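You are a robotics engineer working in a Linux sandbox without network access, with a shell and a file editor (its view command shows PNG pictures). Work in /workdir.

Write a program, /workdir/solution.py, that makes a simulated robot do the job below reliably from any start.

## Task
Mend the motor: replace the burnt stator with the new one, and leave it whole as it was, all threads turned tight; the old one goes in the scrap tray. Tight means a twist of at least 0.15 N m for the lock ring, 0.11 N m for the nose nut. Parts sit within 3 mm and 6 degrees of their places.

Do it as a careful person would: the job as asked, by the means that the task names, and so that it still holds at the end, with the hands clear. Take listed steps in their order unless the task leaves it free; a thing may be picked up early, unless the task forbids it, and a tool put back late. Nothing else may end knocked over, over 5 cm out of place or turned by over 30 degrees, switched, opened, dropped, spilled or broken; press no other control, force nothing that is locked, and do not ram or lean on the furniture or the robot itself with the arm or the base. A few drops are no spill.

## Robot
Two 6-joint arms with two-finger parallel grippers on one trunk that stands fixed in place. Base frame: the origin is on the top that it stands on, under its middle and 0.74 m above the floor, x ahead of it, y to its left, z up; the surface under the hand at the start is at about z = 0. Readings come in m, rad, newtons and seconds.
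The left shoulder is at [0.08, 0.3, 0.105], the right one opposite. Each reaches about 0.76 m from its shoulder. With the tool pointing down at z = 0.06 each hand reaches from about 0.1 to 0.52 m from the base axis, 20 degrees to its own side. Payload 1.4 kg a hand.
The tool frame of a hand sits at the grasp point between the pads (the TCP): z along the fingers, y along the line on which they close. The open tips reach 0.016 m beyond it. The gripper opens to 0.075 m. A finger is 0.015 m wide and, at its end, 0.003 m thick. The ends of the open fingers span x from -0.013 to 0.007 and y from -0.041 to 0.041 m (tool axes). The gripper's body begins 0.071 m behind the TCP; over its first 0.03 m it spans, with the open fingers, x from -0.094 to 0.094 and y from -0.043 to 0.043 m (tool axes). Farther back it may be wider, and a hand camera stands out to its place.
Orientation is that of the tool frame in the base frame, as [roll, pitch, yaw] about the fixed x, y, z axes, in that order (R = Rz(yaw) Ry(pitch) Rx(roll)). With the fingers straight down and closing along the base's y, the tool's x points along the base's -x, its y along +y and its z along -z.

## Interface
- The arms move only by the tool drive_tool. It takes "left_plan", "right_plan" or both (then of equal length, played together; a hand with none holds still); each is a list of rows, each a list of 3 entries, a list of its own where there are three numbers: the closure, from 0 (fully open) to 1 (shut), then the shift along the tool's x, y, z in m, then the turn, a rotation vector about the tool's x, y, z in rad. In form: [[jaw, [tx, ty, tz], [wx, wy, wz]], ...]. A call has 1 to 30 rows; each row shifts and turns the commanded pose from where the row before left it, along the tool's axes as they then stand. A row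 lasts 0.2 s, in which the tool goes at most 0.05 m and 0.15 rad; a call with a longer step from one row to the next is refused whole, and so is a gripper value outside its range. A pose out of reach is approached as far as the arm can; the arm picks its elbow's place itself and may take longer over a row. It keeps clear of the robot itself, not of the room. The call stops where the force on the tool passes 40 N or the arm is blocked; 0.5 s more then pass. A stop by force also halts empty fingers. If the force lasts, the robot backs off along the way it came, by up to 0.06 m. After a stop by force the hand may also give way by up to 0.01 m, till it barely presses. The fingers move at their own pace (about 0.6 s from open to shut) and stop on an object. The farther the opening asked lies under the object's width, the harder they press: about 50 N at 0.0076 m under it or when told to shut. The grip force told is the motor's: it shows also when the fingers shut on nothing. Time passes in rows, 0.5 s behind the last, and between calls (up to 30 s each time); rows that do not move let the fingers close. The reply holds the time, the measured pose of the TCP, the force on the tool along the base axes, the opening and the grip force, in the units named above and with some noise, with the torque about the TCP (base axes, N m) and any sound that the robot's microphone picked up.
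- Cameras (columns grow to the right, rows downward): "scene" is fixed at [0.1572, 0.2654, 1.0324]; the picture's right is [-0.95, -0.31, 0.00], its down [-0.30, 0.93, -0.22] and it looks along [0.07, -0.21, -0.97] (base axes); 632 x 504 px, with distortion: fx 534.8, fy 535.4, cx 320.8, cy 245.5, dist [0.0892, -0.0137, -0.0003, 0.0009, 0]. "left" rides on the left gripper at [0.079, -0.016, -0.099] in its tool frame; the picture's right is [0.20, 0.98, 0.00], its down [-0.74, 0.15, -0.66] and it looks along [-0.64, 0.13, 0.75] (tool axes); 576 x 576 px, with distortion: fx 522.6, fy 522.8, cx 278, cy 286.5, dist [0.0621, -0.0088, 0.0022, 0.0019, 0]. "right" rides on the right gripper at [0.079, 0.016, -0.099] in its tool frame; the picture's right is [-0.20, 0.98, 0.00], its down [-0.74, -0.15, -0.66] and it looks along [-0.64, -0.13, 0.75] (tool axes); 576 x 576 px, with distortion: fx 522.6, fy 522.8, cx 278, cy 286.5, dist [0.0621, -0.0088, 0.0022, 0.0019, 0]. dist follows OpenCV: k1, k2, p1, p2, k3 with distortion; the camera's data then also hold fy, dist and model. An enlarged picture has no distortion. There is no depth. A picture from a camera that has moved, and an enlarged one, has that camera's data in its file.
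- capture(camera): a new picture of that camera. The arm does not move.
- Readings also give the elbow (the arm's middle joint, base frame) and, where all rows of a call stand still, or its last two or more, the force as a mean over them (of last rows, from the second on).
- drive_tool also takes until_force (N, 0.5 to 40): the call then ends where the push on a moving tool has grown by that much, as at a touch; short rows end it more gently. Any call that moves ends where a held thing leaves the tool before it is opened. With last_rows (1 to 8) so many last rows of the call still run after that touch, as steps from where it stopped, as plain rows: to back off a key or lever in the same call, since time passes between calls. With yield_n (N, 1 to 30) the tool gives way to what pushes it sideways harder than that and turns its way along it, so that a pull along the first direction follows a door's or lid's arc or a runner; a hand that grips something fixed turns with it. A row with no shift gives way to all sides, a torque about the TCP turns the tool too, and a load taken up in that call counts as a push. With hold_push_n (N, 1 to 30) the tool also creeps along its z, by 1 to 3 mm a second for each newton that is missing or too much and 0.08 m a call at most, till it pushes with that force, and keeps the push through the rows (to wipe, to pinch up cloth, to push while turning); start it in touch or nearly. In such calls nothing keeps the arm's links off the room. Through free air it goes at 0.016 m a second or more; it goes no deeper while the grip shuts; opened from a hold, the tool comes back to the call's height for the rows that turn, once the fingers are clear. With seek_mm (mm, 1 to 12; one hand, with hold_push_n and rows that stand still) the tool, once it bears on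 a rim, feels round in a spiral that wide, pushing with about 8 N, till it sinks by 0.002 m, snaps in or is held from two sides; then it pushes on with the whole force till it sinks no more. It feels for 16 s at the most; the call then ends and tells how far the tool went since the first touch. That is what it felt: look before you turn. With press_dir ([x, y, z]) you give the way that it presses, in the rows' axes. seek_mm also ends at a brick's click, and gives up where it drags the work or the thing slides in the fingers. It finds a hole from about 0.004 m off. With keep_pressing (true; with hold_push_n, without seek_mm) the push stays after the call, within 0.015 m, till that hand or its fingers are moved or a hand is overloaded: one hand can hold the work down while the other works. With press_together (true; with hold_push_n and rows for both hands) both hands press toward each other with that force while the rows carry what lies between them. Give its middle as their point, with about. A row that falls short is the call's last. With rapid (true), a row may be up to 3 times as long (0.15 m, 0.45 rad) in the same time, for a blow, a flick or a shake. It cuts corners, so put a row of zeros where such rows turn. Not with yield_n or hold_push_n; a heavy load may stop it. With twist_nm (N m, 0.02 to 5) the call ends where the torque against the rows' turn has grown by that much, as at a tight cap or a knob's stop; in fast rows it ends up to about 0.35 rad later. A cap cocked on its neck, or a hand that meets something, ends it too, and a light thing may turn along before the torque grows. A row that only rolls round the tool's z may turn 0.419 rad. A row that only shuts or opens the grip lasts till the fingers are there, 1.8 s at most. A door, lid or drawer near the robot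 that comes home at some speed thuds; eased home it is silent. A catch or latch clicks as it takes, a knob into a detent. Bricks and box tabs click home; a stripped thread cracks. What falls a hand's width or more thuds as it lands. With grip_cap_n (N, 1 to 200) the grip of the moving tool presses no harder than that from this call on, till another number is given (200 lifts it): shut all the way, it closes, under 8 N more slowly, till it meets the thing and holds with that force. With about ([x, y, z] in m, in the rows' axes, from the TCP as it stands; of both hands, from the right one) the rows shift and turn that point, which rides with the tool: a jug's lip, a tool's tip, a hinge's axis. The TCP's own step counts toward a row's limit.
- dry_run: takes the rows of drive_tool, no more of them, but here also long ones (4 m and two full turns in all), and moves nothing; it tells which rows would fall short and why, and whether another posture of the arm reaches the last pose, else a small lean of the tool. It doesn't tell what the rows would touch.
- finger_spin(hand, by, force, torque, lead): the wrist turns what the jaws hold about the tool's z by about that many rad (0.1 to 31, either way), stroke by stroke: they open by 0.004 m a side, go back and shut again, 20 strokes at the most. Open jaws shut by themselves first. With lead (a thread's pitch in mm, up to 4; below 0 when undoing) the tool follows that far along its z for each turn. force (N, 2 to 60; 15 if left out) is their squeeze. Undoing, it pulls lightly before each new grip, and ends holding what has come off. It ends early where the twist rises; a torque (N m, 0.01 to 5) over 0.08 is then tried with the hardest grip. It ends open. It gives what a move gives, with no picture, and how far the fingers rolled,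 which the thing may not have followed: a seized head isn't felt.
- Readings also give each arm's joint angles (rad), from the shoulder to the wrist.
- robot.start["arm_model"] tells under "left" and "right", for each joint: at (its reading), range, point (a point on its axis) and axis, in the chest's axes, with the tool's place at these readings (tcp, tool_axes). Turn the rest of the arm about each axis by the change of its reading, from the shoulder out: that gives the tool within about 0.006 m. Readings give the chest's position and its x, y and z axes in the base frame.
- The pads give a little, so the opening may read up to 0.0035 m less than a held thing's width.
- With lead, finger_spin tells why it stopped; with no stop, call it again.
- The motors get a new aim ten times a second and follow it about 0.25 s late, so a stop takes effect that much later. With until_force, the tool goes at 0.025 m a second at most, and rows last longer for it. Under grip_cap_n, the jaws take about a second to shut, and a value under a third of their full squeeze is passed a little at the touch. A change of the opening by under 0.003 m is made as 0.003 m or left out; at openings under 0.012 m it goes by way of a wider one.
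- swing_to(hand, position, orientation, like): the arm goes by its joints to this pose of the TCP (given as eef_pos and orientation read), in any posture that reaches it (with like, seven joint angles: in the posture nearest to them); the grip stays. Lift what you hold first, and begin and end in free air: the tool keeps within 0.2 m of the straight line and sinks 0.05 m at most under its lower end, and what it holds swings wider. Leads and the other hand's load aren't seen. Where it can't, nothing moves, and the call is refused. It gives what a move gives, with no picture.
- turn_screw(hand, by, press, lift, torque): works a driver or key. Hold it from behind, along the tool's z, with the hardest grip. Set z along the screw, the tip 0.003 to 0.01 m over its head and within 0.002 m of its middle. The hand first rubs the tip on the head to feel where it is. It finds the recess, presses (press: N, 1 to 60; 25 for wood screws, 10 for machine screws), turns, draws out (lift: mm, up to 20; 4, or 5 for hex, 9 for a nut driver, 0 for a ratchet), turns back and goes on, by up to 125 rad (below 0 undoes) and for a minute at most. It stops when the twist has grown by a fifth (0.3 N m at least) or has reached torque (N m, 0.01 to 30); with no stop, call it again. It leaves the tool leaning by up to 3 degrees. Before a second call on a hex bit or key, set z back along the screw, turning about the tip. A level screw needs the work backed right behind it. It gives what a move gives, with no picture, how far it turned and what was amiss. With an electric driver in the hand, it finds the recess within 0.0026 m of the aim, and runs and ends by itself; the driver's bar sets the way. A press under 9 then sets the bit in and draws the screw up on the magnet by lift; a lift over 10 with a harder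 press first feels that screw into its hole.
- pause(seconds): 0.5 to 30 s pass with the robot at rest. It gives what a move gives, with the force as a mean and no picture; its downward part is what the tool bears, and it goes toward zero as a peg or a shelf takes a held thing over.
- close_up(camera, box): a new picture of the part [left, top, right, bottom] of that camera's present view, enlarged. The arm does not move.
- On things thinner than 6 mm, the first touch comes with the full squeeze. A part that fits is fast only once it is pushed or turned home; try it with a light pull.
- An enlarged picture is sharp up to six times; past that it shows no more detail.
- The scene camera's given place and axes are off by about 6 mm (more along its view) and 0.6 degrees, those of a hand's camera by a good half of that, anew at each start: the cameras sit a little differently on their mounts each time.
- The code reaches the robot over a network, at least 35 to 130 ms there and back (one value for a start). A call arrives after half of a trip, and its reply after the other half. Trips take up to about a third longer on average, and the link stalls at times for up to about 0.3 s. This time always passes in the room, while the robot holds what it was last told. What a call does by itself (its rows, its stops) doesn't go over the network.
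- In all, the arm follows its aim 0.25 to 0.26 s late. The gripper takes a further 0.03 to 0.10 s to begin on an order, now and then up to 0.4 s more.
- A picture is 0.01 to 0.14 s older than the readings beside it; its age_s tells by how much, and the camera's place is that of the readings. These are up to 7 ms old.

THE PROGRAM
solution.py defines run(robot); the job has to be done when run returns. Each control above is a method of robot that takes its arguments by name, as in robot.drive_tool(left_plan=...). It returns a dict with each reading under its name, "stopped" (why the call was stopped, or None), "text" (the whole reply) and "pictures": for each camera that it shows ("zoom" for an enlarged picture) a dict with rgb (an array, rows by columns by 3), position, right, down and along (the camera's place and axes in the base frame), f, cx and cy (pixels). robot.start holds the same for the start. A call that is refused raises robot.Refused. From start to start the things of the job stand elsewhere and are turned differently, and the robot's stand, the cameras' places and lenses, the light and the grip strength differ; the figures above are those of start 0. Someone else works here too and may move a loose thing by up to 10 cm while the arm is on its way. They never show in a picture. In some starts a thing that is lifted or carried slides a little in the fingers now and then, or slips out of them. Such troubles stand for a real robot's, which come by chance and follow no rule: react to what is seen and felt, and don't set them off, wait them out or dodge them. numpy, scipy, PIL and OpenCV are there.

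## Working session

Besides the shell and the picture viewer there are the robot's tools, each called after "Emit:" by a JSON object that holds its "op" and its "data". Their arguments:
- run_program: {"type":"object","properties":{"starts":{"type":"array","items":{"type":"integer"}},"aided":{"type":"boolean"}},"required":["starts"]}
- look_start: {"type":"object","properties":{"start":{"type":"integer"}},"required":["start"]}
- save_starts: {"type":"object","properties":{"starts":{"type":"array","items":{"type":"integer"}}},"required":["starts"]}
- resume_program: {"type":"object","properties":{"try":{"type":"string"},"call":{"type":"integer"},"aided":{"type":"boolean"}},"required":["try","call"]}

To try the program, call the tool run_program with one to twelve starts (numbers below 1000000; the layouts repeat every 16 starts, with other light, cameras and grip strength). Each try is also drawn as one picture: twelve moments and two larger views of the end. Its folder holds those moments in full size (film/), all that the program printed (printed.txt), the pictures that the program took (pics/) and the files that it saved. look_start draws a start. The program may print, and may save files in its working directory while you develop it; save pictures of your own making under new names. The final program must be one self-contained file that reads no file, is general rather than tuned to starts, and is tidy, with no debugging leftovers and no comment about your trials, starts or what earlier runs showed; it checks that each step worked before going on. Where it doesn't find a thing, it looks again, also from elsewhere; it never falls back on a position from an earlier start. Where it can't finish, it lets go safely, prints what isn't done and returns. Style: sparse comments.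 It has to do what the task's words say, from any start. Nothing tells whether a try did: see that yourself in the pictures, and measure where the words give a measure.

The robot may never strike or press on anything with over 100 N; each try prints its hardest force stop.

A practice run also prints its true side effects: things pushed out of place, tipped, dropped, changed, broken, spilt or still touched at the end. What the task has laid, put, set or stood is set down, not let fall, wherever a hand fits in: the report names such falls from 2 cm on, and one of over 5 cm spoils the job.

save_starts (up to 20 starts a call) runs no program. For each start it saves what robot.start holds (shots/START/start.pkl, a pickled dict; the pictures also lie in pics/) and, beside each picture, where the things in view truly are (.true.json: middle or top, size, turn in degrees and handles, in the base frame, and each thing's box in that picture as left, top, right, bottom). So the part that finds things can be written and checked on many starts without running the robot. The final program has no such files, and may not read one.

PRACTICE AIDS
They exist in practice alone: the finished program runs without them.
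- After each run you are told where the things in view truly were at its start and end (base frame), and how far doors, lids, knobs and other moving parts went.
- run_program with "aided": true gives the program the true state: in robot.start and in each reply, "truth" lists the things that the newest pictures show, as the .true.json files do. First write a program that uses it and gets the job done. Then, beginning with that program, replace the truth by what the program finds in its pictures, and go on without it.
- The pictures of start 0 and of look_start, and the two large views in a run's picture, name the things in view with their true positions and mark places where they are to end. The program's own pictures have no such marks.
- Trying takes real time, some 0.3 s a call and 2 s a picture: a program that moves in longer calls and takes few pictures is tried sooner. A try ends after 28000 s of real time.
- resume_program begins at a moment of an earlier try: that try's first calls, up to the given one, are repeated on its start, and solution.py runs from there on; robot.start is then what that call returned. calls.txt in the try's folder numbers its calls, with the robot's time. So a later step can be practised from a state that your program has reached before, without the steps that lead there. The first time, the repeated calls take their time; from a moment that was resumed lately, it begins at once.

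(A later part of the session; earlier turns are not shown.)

```bash
cd /workdir && sed -n 1,420p src/40_job.py
```

```text
# ---------------------------------------------------------------- what stands on the table

LEANS = np.arange(-6, 9) * 0.075
ANY_LEAN = {lean: abs(lean) for lean in np.arange(-9, 13) * 0.075}
ROLLS = np.arange(-10, 11) * 0.195
FIRM, HARD = 35, 200
TRAY_FLOOR = 4 * MM
APPROACH = 45 * MM


def is_upright(pose):
    return pose[2, 2] > np.cos(0.1)


def opening(kind):
    return min(OPEN, 2 * kind.radius + 20 * MM)


def masked(view, things):
    view = copy.copy(view)
    for kind, pose in things:
        view.hidden = view.hidden | covered(view, kind.bulk, pose)
    return view


def pick_pose(kind, pose, yaw, lean, shallow):
    """Tool pose for taking a loose part, with the fingertips at its foot or just past its middle."""
    if kind is PROPELLER:
        yaw += wrap(bearing(pose[:2, 0]) - yaw, np.pi)
    centre, low = middle(kind, pose), lowest(kind, pose) + 0.8 * MM
    if not shallow:
        return grip_pose(centre[:2], low + (kind.tips - 0.8 * MM) * (kind is BELL), yaw, lean)
    tool = hand_down((0, 0), 0, yaw, lean)
    if kind is PROPELLER:
        tool = nudged(tool, np.r_[0, 0, 0, 0.7 * np.cross(tool[:3, 1], pose[:3, 1]) * np.sign(tool[:3, 1] @ pose[:3, 1])])
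    tool = shifted(tool, centre - apply(tool, [0, 0, TIP - 4.5 * MM]))
    return shifted(tool, UP * max(low - 0.5 * MM - apply(tool, finger_points(opening(kind)))[:, 2].min(), 0))


class Bench:
    """What is known of the things on the table."""
    MAP = cells(0.32) + [0.22, 0.32, 0]

    def __init__(self, hand):
        self.hand = hand
        self.stack = {kind: kind.seat for kind in (NUT, WASHER, PROPELLER, BELL, SPACER, RING, OLD)}
        self.places = {}
        self.either_way = {WASHER, PROPELLER, SPACER, RING, OLD, NEW}
        self.tray = self.leaflet = None
        self.blades, self.wiring = 0.0, -1
        self.bare = np.zeros(self.MAP.shape[:2], bool)

    @property
    def axis(self):
        return self.hand.motor[:2, 3]

    def fixtures(self):
        return [(kind, self.hand.motor @ frame(X * x * self.wiring)) for kind, x in ((PLUG, 62 * MM), (WIRES, 39 * MM))]

    def things(self, but):
        stacked = {kind: flat(self.axis, self.blades, z) for kind, z in {BASE: 0, **self.stack}.items()}
        return self.fixtures() + [(kind, pose) for kind, pose in {**self.places, **stacked}.items() if kind is not but]

    def note(self, kind, pose):
        """Record where a loose part lies. If its ends look alike but differ, it is still the same way up."""
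        tracked = kind.two_way and kind not in self.either_way and kind in self.places
        self.places[kind] = upside_down(kind, pose) if tracked and pose[:3, 2] @ self.places[kind][:3, 2] < 0 else pose
        return self.places[kind]

    def as_gripped(self, kind, pose, tool):
        """A part that fits either way up is taken to have its foot toward the fingertips."""
        return upside_down(kind, pose) if kind in self.either_way and pose[:3, 2] @ tool[:3, 2] > 0 else pose

    def solids(self, but):
        """Upright prisms: pose, half sides, corner radius and height."""
        motor = self.hand.motor
        solids = [(motor, PLATE[:2], 0, PLATE[2]), (motor, 0, 4 * MM, SHAFT_TIP)]
        for kind, pose in self.things(but):
            centre = middle(kind, pose)
            outline = BLADES if kind is PROPELLER else (0, kind.radius)
            solids.append((flat(centre, bearing(pose[:2, 0])), *outline, 2 * centre[2] - lowest(kind, pose)))
        return solids

    def in_tray(self, points):
        """How far the points lie inside the tray's rim."""
        if self.tray is None:
            return -1.0
        return -beyond(apply(inverse(self.tray), points), TRAY.half, TRAY.radius)

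    def off_leaflet(self, points):
        """How far the points lie before or beside the leaflet's sloping face."""
        if self.leaflet is None:
            return np.ones(1)
        x, y, z = apply(inverse(self.leaflet), points).T
        return np.maximum(abs(x) - 0.215, 0.342 * z - 0.94 * (y + LEAFLET.half[1]))

    def under_blades(self, kind, point, spare=5 * MM):
        """Whether a part that goes on after the propeller would lie under it here."""
        local = apply(inverse(flat(self.axis, self.blades)), point)
        return kind in (WASHER, NUT) and beyond(local, *BLADES) < kind.radius + spare

    def clearance(self, points, but=None, floor=-1.0):
        """The least distance from the points to anything that rises above floor."""
        z = points[:, 2]
        gaps = [np.maximum(beyond(apply(inverse(pose), points), half, radius), z - top)
                for pose, half, radius, top in self.solids(but) if top > floor + 4 * MM]
        gaps.append(np.maximum(abs(self.in_tray(points) - 3 * MM) - 4 * MM, z - 25 * MM))
        return min(np.min(gaps), self.off_leaflet(points).min())

    def floors(self, kind, spot, eye):
        """Heights at which a part that shows at this spot may rest: on the table, or on or against a thing."""
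        floors = np.arange(-4 * MM, SHAFT_TIP, 4 * MM)
        points = eye + (spot - eye) * (floors[:, None] + kind.patch.level - eye[2]) / (spot - eye)[2]
        borne = (floors < 5 * MM) | (self.in_tray(points) > -kind.radius) & (floors < 25 * MM)
        for pose, half, radius, top in self.solids(kind):
            borne |= (beyond(apply(inverse(pose), points), half, radius) < kind.radius) & (floors < top + 10 * MM)
        return floors[borne]

    def without_known(self, view, but):
        """The view with the held part masked, and every other thing whose place is known."""
        hand = self.hand
        return masked(view, self.things(but) + ([(hand.held, hand.pose @ hand.hold)] if hand.held else []))

    def sight(self, kind, view, near, reach):
        """The pose of a loose part, or of the tray, within reach of a place in this view; None if it is not there."""
        clean = self.without_known(view, kind)
        if kind is TRAY:
            return next(iter(TRAY.find([clean], near, reach, HALF_TURN)), None)
        found = []
        # A part that lies on another one shows only in the whole view, where a stranger is sooner taken for it.
        for seen, doubt in ((clean, 0), (masked(view, self.fixtures()), 0.1)):
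            for worth, pose in self.likenesses(kind, seen, near, reach):
                found.append((worth - doubt, pose))
                if worth - doubt > 0.72:
                    break
            worth, pose = max(found, key=first, default=(0, None))
            if worth > 0.45:
                return self.along_blades([view], pose) if kind is PROPELLER else pose
        return None

    def likenesses(self, kind, view, near, reach):
        """Merit and pose of what looks like the part, first where it was last seen."""
        edges = Edges(view)
        if kind in self.places:
            known = self.places[kind]
            spread = [3 * MM] * 3 + [0.01 if is_upright(known) else 0.05] * 3
            match, pose = edges.fit(kind, [shifted(known, UP * z) for z in (-3 * MM, 0, 3 * MM)], lattice(X, Y, 10 * MM), spread)
            yield merit(view, kind, match, pose) + 0.1 if is_upright(known) else match + 0.15, pose
        for spot in kind.patch.find([view], near, reach, HALF_TURN if kind is PROPELLER else (0.0,), count=3):
            spot = shifted(spot, UP * kind.patch.level)
            if self.off_leaflet(spot[:3, 3]) > 0:
                yield edges.lying(kind, spot, self.floors(kind, spot[:3, 3], view.pose[:3, 3]))

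    @staticmethod
    def along_blades(views, pose, swing=6):
        """The propeller's pose with its x axis turned onto the blades."""
        yaw = bearing(pose[:2, 0])
        found = PROPELLER.patch.find(views, pose[:2, 3], CELL / 4, yaw + np.arange(-swing, swing + 0.1) * DEG, pose[2, 3])
        return pose @ frame(R=turn(UP * (bearing(found[0][:2, 0]) - yaw))) if found else pose

    def hide_shaft(self, view, kind, foot):
        """Mask the stretch of the shaft that stands out of a part."""
        top = foot + kind.height
        for radius, end in ((4.2 * MM, SHAFT_TIP), (7.6 * MM, SLEEVE_TOP)):
            if top < end:
                view.hidden |= covered(view, lathe([(radius, top + MM), (radius, end)]), self.hand.motor)
        return view

    def level_on_shaft(self, kind, view):
        """The height of the part's foot if this view shows it on the shaft, else None."""
        self.hide_shaft(view, kind, kind.seat + 2 * MM)
        rises = UP * np.arange(-2 * MM, SHAFT_TIP + MM - kind.seat, MM / 3)[:, None]
        match, pose = Edges(view).fit(kind, [flat(self.axis, 0, kind.seat)], rises, [0.2 * MM, 0.2 * MM, MM] + [0.005] * 3)
        least, fill = (0.25, 0.15) if kind.vivid else (0.45, 0.3)
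        return pose[2, 3] if match > least and colour_shares(view, kind, pose)[0] > fill else None

    def still_bare(self, view, kind, pose):
        """Whether this view shows only mat where the part is to stand; if not, the map is put right."""
        mat, seen = laid_flat([self.without_known(view, kind)], is_mat, self.MAP)
        near = norm((self.MAP - middle(kind, pose))[..., :2], 2) < kind.radius + 15 * MM
        taken = near & (cv2.blur(seen - mat, (3, 3)) > 0.9)
        self.bare &= ~taken
        return not taken.any()

    def free_spots(self, kind, rolls, now):
        """Places and hand yaws for laying a part on bare mat, those near the motor and the present roll first."""
        room = ndimage.distance_transform_edt(np.pad(self.bare, 1))[1:-1, 1:-1] * CELL
        for spare, radii, bearings in ((30 * MM, (0.2, 0.38), (-0.9, 1.3)), (15 * MM, (0.18, 0.46), (-1.25, 1.8))):
            spots = [(self.hand.chain.base + r * heading(az), az + roll, abs(roll - now))
                     for r in np.arange(*radii, 0.02) for az in np.arange(*bearings, 0.07) for roll in rolls]
            for xy, yaw, _ in sorted(spots, key=lambda spot: norm(spot[0] - self.axis) + 0.04 * spot[2]):
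                points = spine(kind, flat(xy, yaw)) * [1, 1, 0]
                index = np.clip(np.round((points - self.MAP[0, 0])[:, :2] / CELL), 0, len(room) - 1).astype(int)
                if room[tuple(index.T)].min() > kind.radius + spare and self.clearance(points, kind) > kind.radius + spare + 5 * MM:
                    if not self.under_blades(kind, points[0], 35 * MM):
                        yield xy, yaw


# ---------------------------------------------------------------- the job

NEAR_SWEEP = [(0.19, az, 0.19, 0, 0.2) for az in (0.8, 0.4, 0, -0.4, -0.8, -1.15)]
FAR_SWEEP = [(0.25, az, 0.24, 0, 0.5) for az in (-1.1, -0.7, -0.3, 0.1, 0.5, 0.9)]
INNER_SWEEP = [(0.19, az, 0.15, roll, 0) for az, roll in ((0.4, 1.5), (0.4, -1.5), (-0.4, -1.5), (-1.1, -1.5))]
SEARCHES = [(0.68, (0, 0.8, -0.8, 1.5, -1.5), True), (0.62, (1.5, 0.8, -0.8), False), (0.5, (-1.5, -0.8, 0.8), True)]


class Job:
    def __init__(self, robot):
        self.robot, self.hand = robot, Hand(robot)
        self.bench = Bench(self.hand)
        self.scene_shift = np.zeros(3)
        self.yaws = {}
        self.misses = 0
        self.unmoved = False
        self.todo = [('take off', kind) for kind in self.bench.stack]
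        self.todo += [('lay out', kind) for kind in self.bench.stack if kind is not OLD]
        self.todo += [('put on', kind) for kind in (NEW, RING, SPACER, BELL, PROPELLER, WASHER, NUT)]

    def mend(self, leave=0):
        while len(self.todo) > leave:
            verb, kind = self.todo[0]
            self.persist(self.put_on if verb == 'put on' else self.take_off, kind)
            self.todo.pop(0)

    def make_room(self, kind):
        """Move what keeps the fingers from a part: its neighbours, or the propeller's blades over it."""
        bench, leave = self.bench, len(self.todo)
        hidden = kind not in bench.places or bench.under_blades(kind, middle(kind, bench.places[kind]), 40 * MM)
        above = [part for part in (WASHER, PROPELLER) if hidden and part in bench.stack]
        loose = [part for part in bench.places if part not in (kind, OLD)] + [kind]
        self.todo[:0] = [*(('take off', part) for part in above), *(('lay out', part) for part in loose),
                         *(('put on', part) for part in above[::-1])]
        self.mend(leave)

    def persist(self, step, kind):
        for attempt in range(12):
            try:
                if self.hand.held and kind not in self.bench.stack:
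                    if step == self.put_on and attempt % 2 == 0:
                        self.park(kind)
                elif attempt:
                    self.recover(kind)
                return step(kind)
            except Mishap as mishap:
                reason = str(mishap)
        raise Trouble(reason)

    def recover(self, kind):
        """Find out where the part is after a mishap."""
        hand, bench = self.hand, self.bench
        here = hand.pose[:2, 3]
        hand.open(opening(kind))
        if kind in bench.stack or norm(here - bench.axis) < 0.05:
            if self.inspect(kind, above=SHAFT_TIP + 10 * MM):
                return
        self.search(kind, bench.places[kind][:2, 3] if kind in bench.places else here)

    def retire(self):
        """Put down what is held and take the hand clear."""
        hand = self.hand
        kind = hand.held
        try:
            if kind and kind not in self.bench.stack:
                self.park(kind)
        except (Mishap, Trouble):
            pass
        hand.open(OPEN)
        hand.travel(hand_down(hand.chain.base + [0.26, 0], 0.15, 0))

    # -- looking round

    def scene(self):
        view = View(self.robot.capture(camera='scene')['pictures']['scene'])
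        view.pose = shifted(view.given, self.scene_shift)
        return view

    def sweep(self, lookouts):
        hand = self.hand
        for r, az, z, roll, lean in lookouts:
            pose = self.choose([hand_down(hand.chain.base + r * heading(az), z, az + roll, lean)], OPEN, rise=0)
            if pose is not None:
                hand.travel(pose)
                yield hand.look()

    def watch(self, xy, rolls):
        """A view from above a place, or None if the arm cannot get there."""
        hand, az = self.hand, self.hand.azimuth(xy)
        poses = (backed(grip_pose(xy - short * heading(az + roll), 0, az + roll, lean), z)
                 for z, short in ((0.124, 0.025), (0.09, 0.01)) for roll in rolls for lean in (0, 0.15, 0.3, 0.45, -0.2))
        pose = self.choose(poses, hand.width, rise=0)
        if pose is None:
            return None
        hand.travel(pose)
        return hand.look()

    def survey(self):
        hand, bench = self.hand, self.bench
        scene, views, seated = self.scene(), [], False
        for lookouts in (NEAR_SWEEP, FAR_SWEEP, INNER_SWEEP):
            views += self.sweep(lookouts)
            seated = seated or hand.learn_seat(views)
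            close = seated and (self.find_motor([scene]) or self.find_motor(views))
            if close:
                break
        else:
            raise Trouble('the fingertips or the motor cannot be made out')
        for view in views + close:
            view.pose = hand.camera(view, hand.state)
        yaw = hand.state[hand.MOTOR][2]
        for plate in PLATE_PATCH.find([scene], bench.axis, 0.03, [yaw]):
            self.scene_shift = hand.motor[:3, 3] - plate[:3, 3]
            scene.pose = shifted(scene.given, self.scene_shift)
        views += close + [scene]
        bench.blades = bearing(bench.along_blades(views[:-1], flat(bench.axis, yaw, PROPELLER.seat), 90)[:2, 0])
        plug = cells(8 * MM) + [60 * MM, 0, 15 * MM]
        bench.wiring = min((-1, 1), key=lambda side: laid_flat(views[:-1], is_navy, apply(hand.motor, plug * [side, 1, 1]))[0].sum())
        bench.bare = cv2.blur(laid_flat(views, is_mat, bench.MAP)[0], (3, 3)) > 0.25
        bench.leaflet = next(iter(LEAFLET.find(views, (0.48, 0), 0.25, np.arange(-200, -40, 4) * DEG)), None)
        bench.tray = next(iter(TRAY.find(views, (0.25, 0.05), 0.3, HALF_TURN)), None)
        self.search(NEW, next(iter(self.spots(NEW, views)), None))

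    def find_motor(self, views):
        """Close views of the motor's plate that agree with each other; none if it is not found."""
        hand = self.hand
        for plate in PLATE_PATCH.find(views, hand.chain.base + 0.33 * heading(-0.4), 0.25, HALF_TURN, count=2):
            before, close = (hand.state.copy(), hand.cov), []
            for roll in (0, -0.9, 0.9, 0):
                view = self.watch(plate[:2, 3], [roll])
                if view and not close:
                    guess = plate_near(view, plate)
                    hand.state[hand.MOTOR] = *guess[:2, 3], bearing(guess[:2, 0])
                if view and hand.learn_plate(view, rough=True):
                    close, plate = close + [view], hand.motor
            if len(close) > 1:
                return close
            hand.state, hand.cov = before
        return []

    def spots(self, kind, views):
        """Places within the arm's reach where the views show the colour and size of a thing."""
        patch, base = TRAY if kind is TRAY else kind.patch, self.hand.chain.base
        yaws = HALF_TURN[::3] if kind in (TRAY, PROPELLER) else (0.0,)
        found = (pose[:3, 3] for pose in patch.find(views, base + [0.15, -0.1], 0.45, yaws, count=6))
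        # The robot's mast stands at the origin and leans back; the arm stays this side of it.
        near = (at for at in found if 0.09 < norm(at[:2] - base) < 0.55 and (at[0] > 0.05 or at[1] > 0.11))
        return [at[:2] for at in near if self.bench.off_leaflet(at) > 0][:3]

    def guesses(self, kind, near, mask):
        if near is not None:
            yield near
        for view in itertools.chain([None], self.sweep(NEAR_SWEEP + FAR_SWEEP + INNER_SWEEP), [None]):
            view = view or self.scene()
            yield from self.spots(kind, [self.bench.without_known(view, kind) if mask else masked(view, self.bench.fixtures())])

    def search(self, kind, near=None):
        """Look for a loose part or the tray until it is seen from above. One that the blades may hide has to wait."""
        bench = self.bench
        may_hide = kind in (WASHER, NUT) and PROPELLER in bench.stack
        for least, rolls, mask in SEARCHES[:1 if may_hide else None]:
            tried = []
            for guess in self.guesses(kind, near, mask):
                if all(norm(guess - xy) > 15 * MM for xy in tried):
                    tried.append(guess)
                    if self.look_for(kind, guess, rolls, least):
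                        return
        bench.places.pop(kind, None)
        if not may_hide:
            raise Trouble('the %s cannot be found' % ('scrap tray' if kind is TRAY else kind.name))

    def look_for(self, kind, guess, rolls, least):
        bench = self.bench
        view = self.watch(guess, rolls)
        pose = view and bench.sight(kind, view, guess, 0.12)
        if pose is None:
            return False
        if kind is TRAY:
            bench.tray = pose
            return True
        self.yaws[kind] = hand_yaw(self.hand.pose)
        if not is_upright(pose) or self.closely(kind, view, pose)[0] + kind.ragged < 0.62:
            merits, pose = self.study(kind, view, pose)
            if merits[0] < least or merits[:2][-1] < least - 0.2:
                return False
        self.unmoved = kind in bench.places and norm(middle(kind, pose) - middle(kind, bench.places[kind])) < 8 * MM
        bench.note(kind, pose)
        return True

    def study(self, kind, view, pose):
        """The merits and the pose of a part that may have tumbled, from views on several sides."""
        bench, centre = self.bench, middle(kind, pose)
        views = [view] + [self.watch(centre[:2], rolls) for rolls in ((-1.5, -0.8), (0, 0.4, -0.4), (1.5, 0.8))]
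        pairs = [(view, bench.without_known(view, kind)) for view in views if view]
        on_another = np.mean([clean.sample(clean.project(centre[None]), clean.hidden) != 0 for _, clean in pairs]) > 0.6
        tilts = np.arange(4 if kind is PROPELLER else 9 if kind.two_way else 11) * np.pi / 16
        merits, pose = tumbled([Edges(pair[not on_another]) for pair in pairs], kind, flat(centre, bearing(pose[:2, 0]), centre[2]),
                               bench.floors(kind, centre, view.pose[:3, 3]), [*tilts] + [np.pi] * (not kind.two_way), 0.16, 5 * MM)
        return merits, bench.along_blades([view for view, _ in pairs], pose) if kind is PROPELLER else pose

    def closely(self, kind, view, pose):
        """The match and the pose of a loose part in an enlarged picture."""
        spread = [2 * MM] * 3 + [0.01 if is_upright(pose) else 0.05] * 3
        return Edges(self.hand.zoom(view, kind, pose)).sharpen(kind, pose, spread)

    def choose(self, poses, width, but=None, floor=-1.0, rise=APPROACH, least=2 * MM):
        """The first of the tool poses that is clear of everything and within reach; tight fits come last."""
        hand, points, tight = self.hand, hand_points(width), []

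        def reachable(pose):
            return hand.margin(pose) > (0.1 if rise else 0.02) and hand.can_reach(pose, rise)

        for pose in poses:
            at = apply(pose, points)
            body = at[points[:, 2] < -0.05]
            room = self.bench.clearance(np.vstack([at, body + (backed(pose, rise) - pose)[:3, 3]]), but, floor)
            room = min(room, 2 * body[:, 2].min() - 2 * MM)
            if least < room <= 12 * MM:
                tight.append((-room, pose))
            elif room > 12 * MM and reachable(pose):
```

```bash
cd /workdir && sed -n 420,820p src/40_job.py
```

```text
            elif room > 12 * MM and reachable(pose):
                return pose
        return next((pose for _, pose in sorted(tight, key=first) if reachable(pose)), None)

    # -- on the table

    def fetch(self, kind):
        """Pick a part up so that it can go on the shaft; one that lies badly is first stood on a better spot."""
        leans = {lean: cost for cost, _, lean in reversed(self.shaft_grips(kind))}
        for _ in range(5):
            pose = self.bench.places.get(kind)
            if pose is not None and is_upright(pose) and self.pick(kind, leans):
                return
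            if pose is None or not self.pick(kind, ANY_LEAN):
                self.make_room(kind)
                raise Mishap('the %s lies out of reach' % kind.name)
            self.park(kind)
        raise Mishap('the %s cannot be stood upright' % kind.name)

    def pick(self, kind, leans):
        """Take a loose part with one of the leans, which come with their costs. False if no grip is possible."""
        hand, bench = self.hand, self.bench
        pose = bench.places[kind]
        if PROPELLER in bench.stack and bench.under_blades(kind, middle(kind, pose)):
            return False
        az, options = hand.azimuth(pose[:2, 3]), []
        for yaw, lean, shallow in itertools.product(az + ROLLS, leans, (False, True) if is_upright(pose) else (True,)):
            tool = pick_pose(kind, pose, yaw, lean, shallow)
            _, askew, upward = (inverse(tool) @ bench.as_gripped(kind, pose, tool))[:3, 2]
            cost = leans[lean] + 0.1 * abs(wrap(hand_yaw(tool) - self.yaws.get(kind, az))) + 2 * shallow
            if abs(askew) < 0.4 and abs(wrap(hand_yaw(tool) - yaw)) < 0.1:
                options.append((cost + (0 if is_upright(pose) else 6 * upward + 3 * abs(askew)), tool, yaw, lean, shallow))
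        if abs(hand.width - opening(kind)) > 3 * MM:
            hand.open(opening(kind))
        tool = self.choose((option[1] for option in sorted(options, key=first)), opening(kind), kind, lowest(kind, pose),
                           least=-2 * MM if leans is ANY_LEAN else 2 * MM)
        if tool is None:
            return False
        grip = next(option[2:] for option in options if option[1] is tool)
        for rise, go in ((APPROACH, hand.travel), (0.012, hand.move)):
            go(backed(tool, rise))
            view = hand.look()
            seen = bench.sight(kind, view, middle(kind, pose)[:2], 0.02)
            if seen is None or abs(seen[:3, 2] @ pose[:3, 2]) < 0.9 or norm(middle(kind, seen) - middle(kind, pose)) > 15 * MM:
                # A part that has just been found again in its place may only show badly from here.
                if not self.unmoved:
                    raise Mishap('the %s is not where it was' % kind.name)
                seen = pose
            if rise < 0.02:
                match, sharp = self.closely(kind, view, seen)
                seen = sharp if match > 0.3 else seen
            pose = bench.note(kind, seen)
            tool = pick_pose(kind, pose, *grip)
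        self.unmoved = False
        hand.come_down(tool, (6 * MM, 2.5 * MM, 0))
        hand.shut(kind, bench.as_gripped(kind, pose, hand.pose), FIRM)
        del bench.places[kind]
        hand.shift(UP * 12 * MM, step=0.01)
        return True

    def rest_pose(self, xy, floor, yaw, lean):
        """Tool pose at which the held part, or else a fingertip, just touches the floor at xy."""
        hand = self.hand
        tool = hand_down((0, 0), 0, yaw, lean)
        low = min(lowest(hand.held, tool @ hand.hold), apply(tool, FINGER[:, 0])[:, 2].min() + 0.5 * MM)
        return shifted(tool, np.r_[xy - middle(hand.held, tool @ hand.hold)[:2], floor - low])

    def park(self, kind):
        """Stand the held part on bare mat. If it cannot be righted yet, lay it so that the next grip can."""
        hand = self.hand
        lean = next(lean for lean in hand.lean - np.sign(hand.lean) * np.arange(3) * np.pi / 2 if abs(lean) < 1.2)
        rolls = (-1.5, 1.5) if abs(hand.lean) > 0.65 else ROLLS[::2]
        for most in (0.9, 0.8, 0.73, 0.65, 0.58, 0.5, 0.25):
            spots = self.bench.free_spots(kind, rolls, hand.stance(hand.pose)[3])
            tool = self.choose((self.rest_pose(xy, 0, yaw, np.clip(lean, -most, most)) for xy, yaw in spots), opening(kind))
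            if tool is not None:
                break
        else:
            raise Trouble('there is no room for the ' + kind.name)
        hand.travel(backed(tool, APPROACH))
        if not self.bench.still_bare(hand.look(), kind, tool @ hand.hold):
            raise Mishap('something lies in the way')
        self.set_down(kind, tool, opening(kind))

    def scrap(self, kind):
        hand, bench = self.hand, self.bench
        width, lean = 2 * kind.radius + 12 * MM, wrap(hand.lean, np.pi / 2)
        options = sorted((abs(tip) + 0.1 * abs(roll), roll, tip) for roll in ROLLS for tip in (0, 0.15, 0.3, -0.15, -0.3))
        if bench.tray is None:
            self.search(TRAY)
        for _ in range(4):
            xy = bench.tray[:2, 3]
            poses = (self.rest_pose(xy, TRAY_FLOOR, hand.azimuth(xy) + roll, lean + tip) for _, roll, tip in options)
            tool = self.choose(poses, width)
            if tool is None:
                raise Trouble('the scrap tray is out of reach')
            hand.travel(backed(tool, APPROACH))
            tray = bench.sight(TRAY, hand.look(), xy, 0.03)
            if tray is None:
                self.search(TRAY, xy)
                continue
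            bench.tray = tray
            if norm(tray[:2, 3] - xy) < 7 * MM:
                break
        else:
            raise Mishap('the scrap tray is not where it was')
        self.set_down(kind, tool, width)
        hand.dropped = False
        if bench.sight(TRAY, hand.look(), xy, 0.01) is None:
            self.search(TRAY, xy)
            self.search(kind, xy)
        if not self.lies_well(kind):
            raise Mishap('the %s is not in the tray' % kind.name)

    def set_down(self, kind, tool, width):
        """Lower the held part until it bears, let go and see that it stands there."""
        hand, bench = self.hand, self.bench
        hand.move(shifted(tool, UP * 12 * MM))
        for step in np.array([14, 4, 4, 4]) * MM:
            if hand.shift(UP * -step, step=0.005) > 2 * MM - step:
                break
        pose = hand.pose @ hand.hold
        if hand.pose[2, 3] - tool[2, 3] > 10 * MM:
            bench.bare[norm(bench.MAP - pose[:3, 3], 2) < 0.05] = False
            raise Mishap('something lies in the way')
        hand.drive([hand.read])
        hand.open(width)
        bench.places[kind], self.yaws[kind] = pose, hand_yaw(tool)
        hand.move(backed(hand.pose, kind.height + 0.02))
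        seen = bench.sight(kind, hand.look(), middle(kind, pose)[:2], 0.02)
        if seen is None:
            raise Mishap('the %s did not stay where it was put' % kind.name)
        bench.note(kind, seen)

    # -- on the shaft

    def within_reach(self, kind, z, rolls, lean):
        axis = self.bench.axis
        return all(self.hand.margin(grip_pose(axis, z + kind.tips, self.hand.azimuth(axis) + roll, lean)) > 0.06 for roll in rolls)

    def stroke(self, kind, lean):
        """How far the hand can turn a threaded part to either side."""
        z = kind.seat + kind.turns * PITCH + 5 * MM
        return next((half for half in np.arange(1.95, 0.5, -0.15) if self.within_reach(kind, z, np.array([1, -1, 0, 0.5]) * half, lean)), 0)

    def shaft_grips(self, kind, leans=LEANS):
        """Cost, roll and lean of the grips with which a part can go up and down the shaft, the cheapest first."""
        blades = wrap(self.bench.blades - self.hand.azimuth(self.bench.axis), np.pi)
        rolls = (blades, blades - np.sign(blades) * np.pi) if kind is PROPELLER else (0, 1.5, -1.5)
        grips = []
        for lean in leans:
            roll = next((roll for roll in rolls if self.within_reach(kind, SHAFT_TIP + 12 * MM, [roll], lean)), None)
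            half = self.stroke(kind, lean) if kind.turns and roll is not None else 2
            if roll is not None and half:
                grips.append((abs(lean) + 0.05 * abs(roll) + 2 - half, roll, lean))
        return sorted(grips)

    def inspect(self, kind, grip=None, above=0.0):
        """Look at the part on the shaft from just above, with open fingers. False if it is not there."""
        hand, bench = self.hand, self.bench
        if grip is None:
            grips = self.shaft_grips(kind)
            if not grips:
                raise Trouble('the motor is out of reach')
            grip = grips[0][1:]
        if abs(hand.width - opening(kind)) > 3 * MM:
            hand.open(opening(kind))
        for rise in (8 * MM, 20 * MM):
            z = max(kind.seat + kind.height, above) + rise
            hand.travel(grip_pose(bench.axis, z, hand.azimuth(bench.axis) + grip[0], grip[1]))
            view = hand.look()
            hand.learn_plate(view)
            level = bench.level_on_shaft(kind, view)
            if level is not None:
                bench.places.pop(kind, None)
                bench.stack[kind] = kind.seat if level < kind.seat + 2 * MM else level
                return True
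        bench.stack.pop(kind, None)
        return False

    def grasp(self, kind, force, roll=None):
        """Close on a part on the shaft, from just above it or after a stroke."""
        hand, bench = self.hand, self.bench
        az, z = hand.azimuth(bench.axis), bench.stack[kind]
        now, lean = wrap(hand_yaw(hand.pose) - az), LEANS[abs(LEANS + hand.stance(hand.pose)[5]).argmin()]
        if roll is None:
            roll = now
        else:
            rolls = np.linspace(now, roll, int(abs(roll - now) / 0.27) + 2)
            hand.move(*(grip_pose(bench.axis, z + kind.tips + 4 * MM, az + a, lean) for a in rolls), swing=0.3, rest=1, rapid=True)
            hand.learn_plate(hand.look())
        hand.come_down(grip_pose(bench.axis, z + kind.tips, az + roll, lean), (6 * MM, 2.5 * MM, 0) if roll == now else (0,))
        hand.shut(kind, flat(bench.axis, az + roll, z), force)

    def twirl(self, roll, bias, **options):
        """Turn the held part along its thread to this roll, bearing up or down by bias. True if it came tight."""
        hand, axis = self.hand, self.bench.axis
        az, foot = hand.azimuth(axis), hand.foot
        now = wrap(hand_yaw(hand.pose) - az)
        rolls = np.linspace(now, roll, int(abs(roll - now) / 0.14) + 2)[1:]
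        poses = (hand.carry_pose(axis, foot + bias + (a - now) / (2 * np.pi) * PITCH, az + a) for a in rolls)
        tight = hand.drive([hand.as_read(pose) for pose in poses], **options)
        kind = hand.held
        level = self.bench.stack[kind] + (wrap(hand_yaw(hand.pose) - az) - now) / (2 * np.pi) * PITCH
        self.bench.stack[kind] = np.clip(level, kind.seat, kind.seat + kind.turns * PITCH)
        return tight

    def comes_away(self, foot):
        """Pull lightly at the held part: whether it rises clear of the height that its thread would keep it at."""
        hand = self.hand
        hand.shift(UP * (foot + 12 * MM - hand.foot - (hand.aim - hand.read)[2, 3]), step=0.006)
        if hand.foot > foot + 4 * MM:
            return True
        hand.drive([hand.read])
        return False

    def lies_well(self, kind):
        """Whether a part that has come off may stay where it is."""
        bench, pose = self.bench, self.bench.places[kind]
        in_tray = bench.in_tray(middle(kind, pose)) > 15 * MM
        if kind is OLD:
            return in_tray and abs(pose[2, 2]) > 0.8 and not self.hand.dropped
        free = not in_tray and bench.clearance(spine(kind, pose), kind) > kind.radius + 20 * MM
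        return free and is_upright(pose) and not bench.under_blades(kind, middle(kind, pose), 30 * MM)

    def take_off(self, kind):
        hand, bench = self.hand, self.bench
        if kind in bench.stack:
            if not self.inspect(kind):
                raise Mishap('the %s is not on the shaft' % kind.name)
            if kind.turns:
                self.unscrew(kind)
            else:
                self.grasp(kind, FIRM)
            del bench.stack[kind]
            yaw = hand_yaw(hand.pose)
            hand.move(*(hand.carry_pose(bench.axis, z, yaw) for z in np.linspace(hand.foot, SHAFT_TIP + 12 * MM, 4)[1:]), step=0.015)
        elif not hand.held:
            if kind not in bench.places and PROPELLER not in bench.stack:
                self.search(kind)
            if kind not in bench.places or self.lies_well(kind):
                return
            self.pick(kind, ANY_LEAN)
        for tries in range(4):
            if hand.held is OLD and (abs(hand.lean) < 0.45 or tries == 3):
                return self.scrap(kind)
            if hand.held:
                self.park(kind)
                if tries < 3 and (kind is OLD or not is_upright(bench.places[kind])):
                    self.pick(kind, ANY_LEAN)
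        if kind is OLD and bench.in_tray(middle(kind, bench.places[kind])) < 15 * MM:
            raise Mishap('the %s lies out of reach' % kind.name)

    def unscrew(self, kind):
        hand = self.hand
        half = self.stroke(kind, -hand.stance(hand.pose)[5])
        for _ in range(int(kind.turns * np.pi / half) + 5):
            self.grasp(kind, HARD, -half)
            foot = hand.foot + half / np.pi * PITCH
            self.twirl(half, 2 * MM)
            if self.comes_away(foot):
                return
            hand.open(opening(kind))
        raise Trouble('the %s does not come off' % kind.name)

    def put_on(self, kind):
        hand, bench = self.hand, self.bench
        start = kind.seat + kind.turns * PITCH
        if kind not in bench.stack:
            if not hand.held:
                self.fetch(kind)
            self.offer(kind)
        elif bench.stack[kind] > start + 2 * MM:
            self.grasp(kind, FIRM)
            self.press(start)
        if kind.turns:
            self.screw_on(kind)
        elif hand.held:
            hand.drive([hand.read])
        grip = wrap(hand_yaw(hand.pose) - hand.azimuth(bench.axis)), -hand.stance(hand.pose)[5]
        hand.open(opening(kind))
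        if not self.inspect(kind, grip) or bench.stack[kind] != kind.seat:
            raise Mishap('the %s is not home' % kind.name)

    def measure(self):
        """See where the shaft is and how the part sits in the fingers."""
        hand, kind = self.hand, self.hand.held
        view = hand.look()
        hand.learn_plate(view)
        tool, foot = hand.pose, hand.foot
        pose, axes, edges = tool @ hand.hold, tool[:3, :3], Edges(self.bench.hide_shaft(view, kind, foot))
        # The fingers mirror in the nut and blur its width, and with it its distance: it is taken to slide only along them.
        free = kind is not NUT
        spread = [2 * MM if free else 0.2 * MM, MM, 2 * MM, 0.01, 0.03, 0.01]
        poses = [nudged(pose, np.r_[axes[:, 1] * y, axes[:, 1] * tilt * free]) for y in (0, -MM, MM) for tilt in (0, -0.1, 0.1)]
        pose = edges.fit(kind, poses, lattice(axes[:, 0] * (1 if free else 0.1), axes[:, 2], 7 * MM, 0.7 * MM), spread, axes)[1]
        edges = Edges(self.bench.hide_shaft(hand.zoom(view, kind, pose), kind, foot))
        match, pose = edges.sharpen(kind, pose, spread, axes, 4 * free, np.arange(-3, 4) * 0.025)
        if match > 0.35:
            hand.hold = inverse(tool) @ pose

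    def offer(self, kind):
        """Slide the held part down the shaft, to its seat or to the start of its thread."""
        hand, bench = self.hand, self.bench
        grips = self.shaft_grips(kind, [hand.lean]) if abs(hand.lean) < 0.7 else []
        if not grips:
            self.park(kind)
            raise Mishap('the %s needs another grip' % kind.name)
        roll = grips[0][1]
        if kind.turns:
            rolls = np.arange(self.stroke(kind, hand.lean), 0, -0.15)
            roll = next((a for a in rolls if self.within_reach(kind, SHAFT_TIP + 10 * MM, [a], hand.lean)), roll)
        yaw = hand.azimuth(bench.axis) + roll
        if kind is PROPELLER:
            yaw -= wrap(bearing((hand.pose @ hand.hold)[:2, 0]) - hand_yaw(hand.pose), np.pi)
        lean = hand.lean
        hand.travel(hand.carry_pose(bench.axis, SHAFT_TIP + 10 * MM, yaw))
        self.measure()
        if abs(hand.lean - lean) > 0.1:
            raise Mishap('the %s has turned in the fingers' % kind.name)
        if kind.mouth < SHAFT_TIP:
            hand.come_down(hand.carry_pose(bench.axis, SHAFT_TIP, yaw), [3 * MM])
            hand.move(hand.carry_pose(bench.axis, kind.mouth + 10 * MM, yaw), step=0.012)
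            self.measure()
        hand.come_down(hand.carry_pose(bench.axis, kind.mouth, yaw), (6 * MM, 3.5 * MM, 1.5 * MM))
        start = kind.seat + kind.turns * PITCH
        if kind is NUT:
            # Its thread starts too near the tip to tell by height; the first turn shows whether it is on.
            hand.bear_down(9 * MM)
            hand.feel_round(2.5 * MM, 4.5 * MM)
        else:
            self.press(start)
        bench.stack[kind] = start

    def press(self, z):
        """Ease the held part down the shaft to height z; where it catches, feel round for the way in."""
        hand, radii = self.hand, [2.5 * MM, 4 * MM, 5.5 * MM]
        while hand.foot > z + MM:
            before = hand.foot
            hand.bear_down(np.clip(before - z + 5 * MM, 8 * MM, 11 * MM))
            if hand.foot > max(before - 3 * MM, z + MM):
                if not radii:
                    raise Mishap('the %s does not go down the shaft' % hand.held.name)
                hand.feel_round(radii.pop(0))
                if hand.foot < z + 2.5 * MM:
                    return

    def screw_on(self, kind):
        hand, bench = self.hand, self.bench
        half, fresh = self.stroke(kind, -hand.stance(hand.pose)[5]), hand.held
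        if not half:
            raise Mishap('the hand cannot turn here')
        for _ in range(int(kind.turns * np.pi / half) + 5):
            if not hand.held:
                self.grasp(kind, FIRM, half)
            tight = self.twirl(-half, -4 * MM if fresh else -2 * MM, twist_nm=kind.twist + 0.04)
            if fresh and self.comes_away(hand.foot):
                del bench.stack[kind]
                self.misses += 1
                if kind.two_way and self.misses % 2 == 0:
                    # The ring looks the same from both ends, but its thread takes only one way up.
                    bench.either_way.discard(kind)
                    hand.hold = upside_down(kind, hand.hold)
                raise Mishap('the thread of the %s did not catch' % kind.name)
            fresh = False
            hand.drive([hand.read])
            hand.open(opening(kind))
            if tight and self.tighten(kind):
                return
        raise Trouble('the %s does not come tight' % kind.name)

    def tighten(self, kind):
        """Wind the part up against its seat to about twice the twist asked for. False if it turns freely."""
        hand, axis = self.hand, self.bench.axis
        self.grasp(kind, HARD, 0.4)
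        yaw, foot = hand_yaw(hand.pose), hand.foot
        for angle in np.arange(0.025, 0.6, 0.025):
            hand.drive([hand.as_read(hand.carry_pose(axis, foot, yaw - angle))], rest=2)
            if hand.twist > 2 * kind.twist + 0.02:
                return True
        hand.open(opening(kind))
        return False


def run(robot):
    job = Job(robot)
    try:
        job.survey()
        job.mend()
    except (Mishap, Trouble, robot.Refused) as trouble:
        print('Stopped: %s. Not done: %s.' % (trouble, ', '.join('%s the %s' % (verb, kind.name) for verb, kind in job.todo)))
    try:
        job.retire()
    except (Mishap, robot.Refused) as trouble:
        print('The hand is not drawn back: %s.' % trouble)
```

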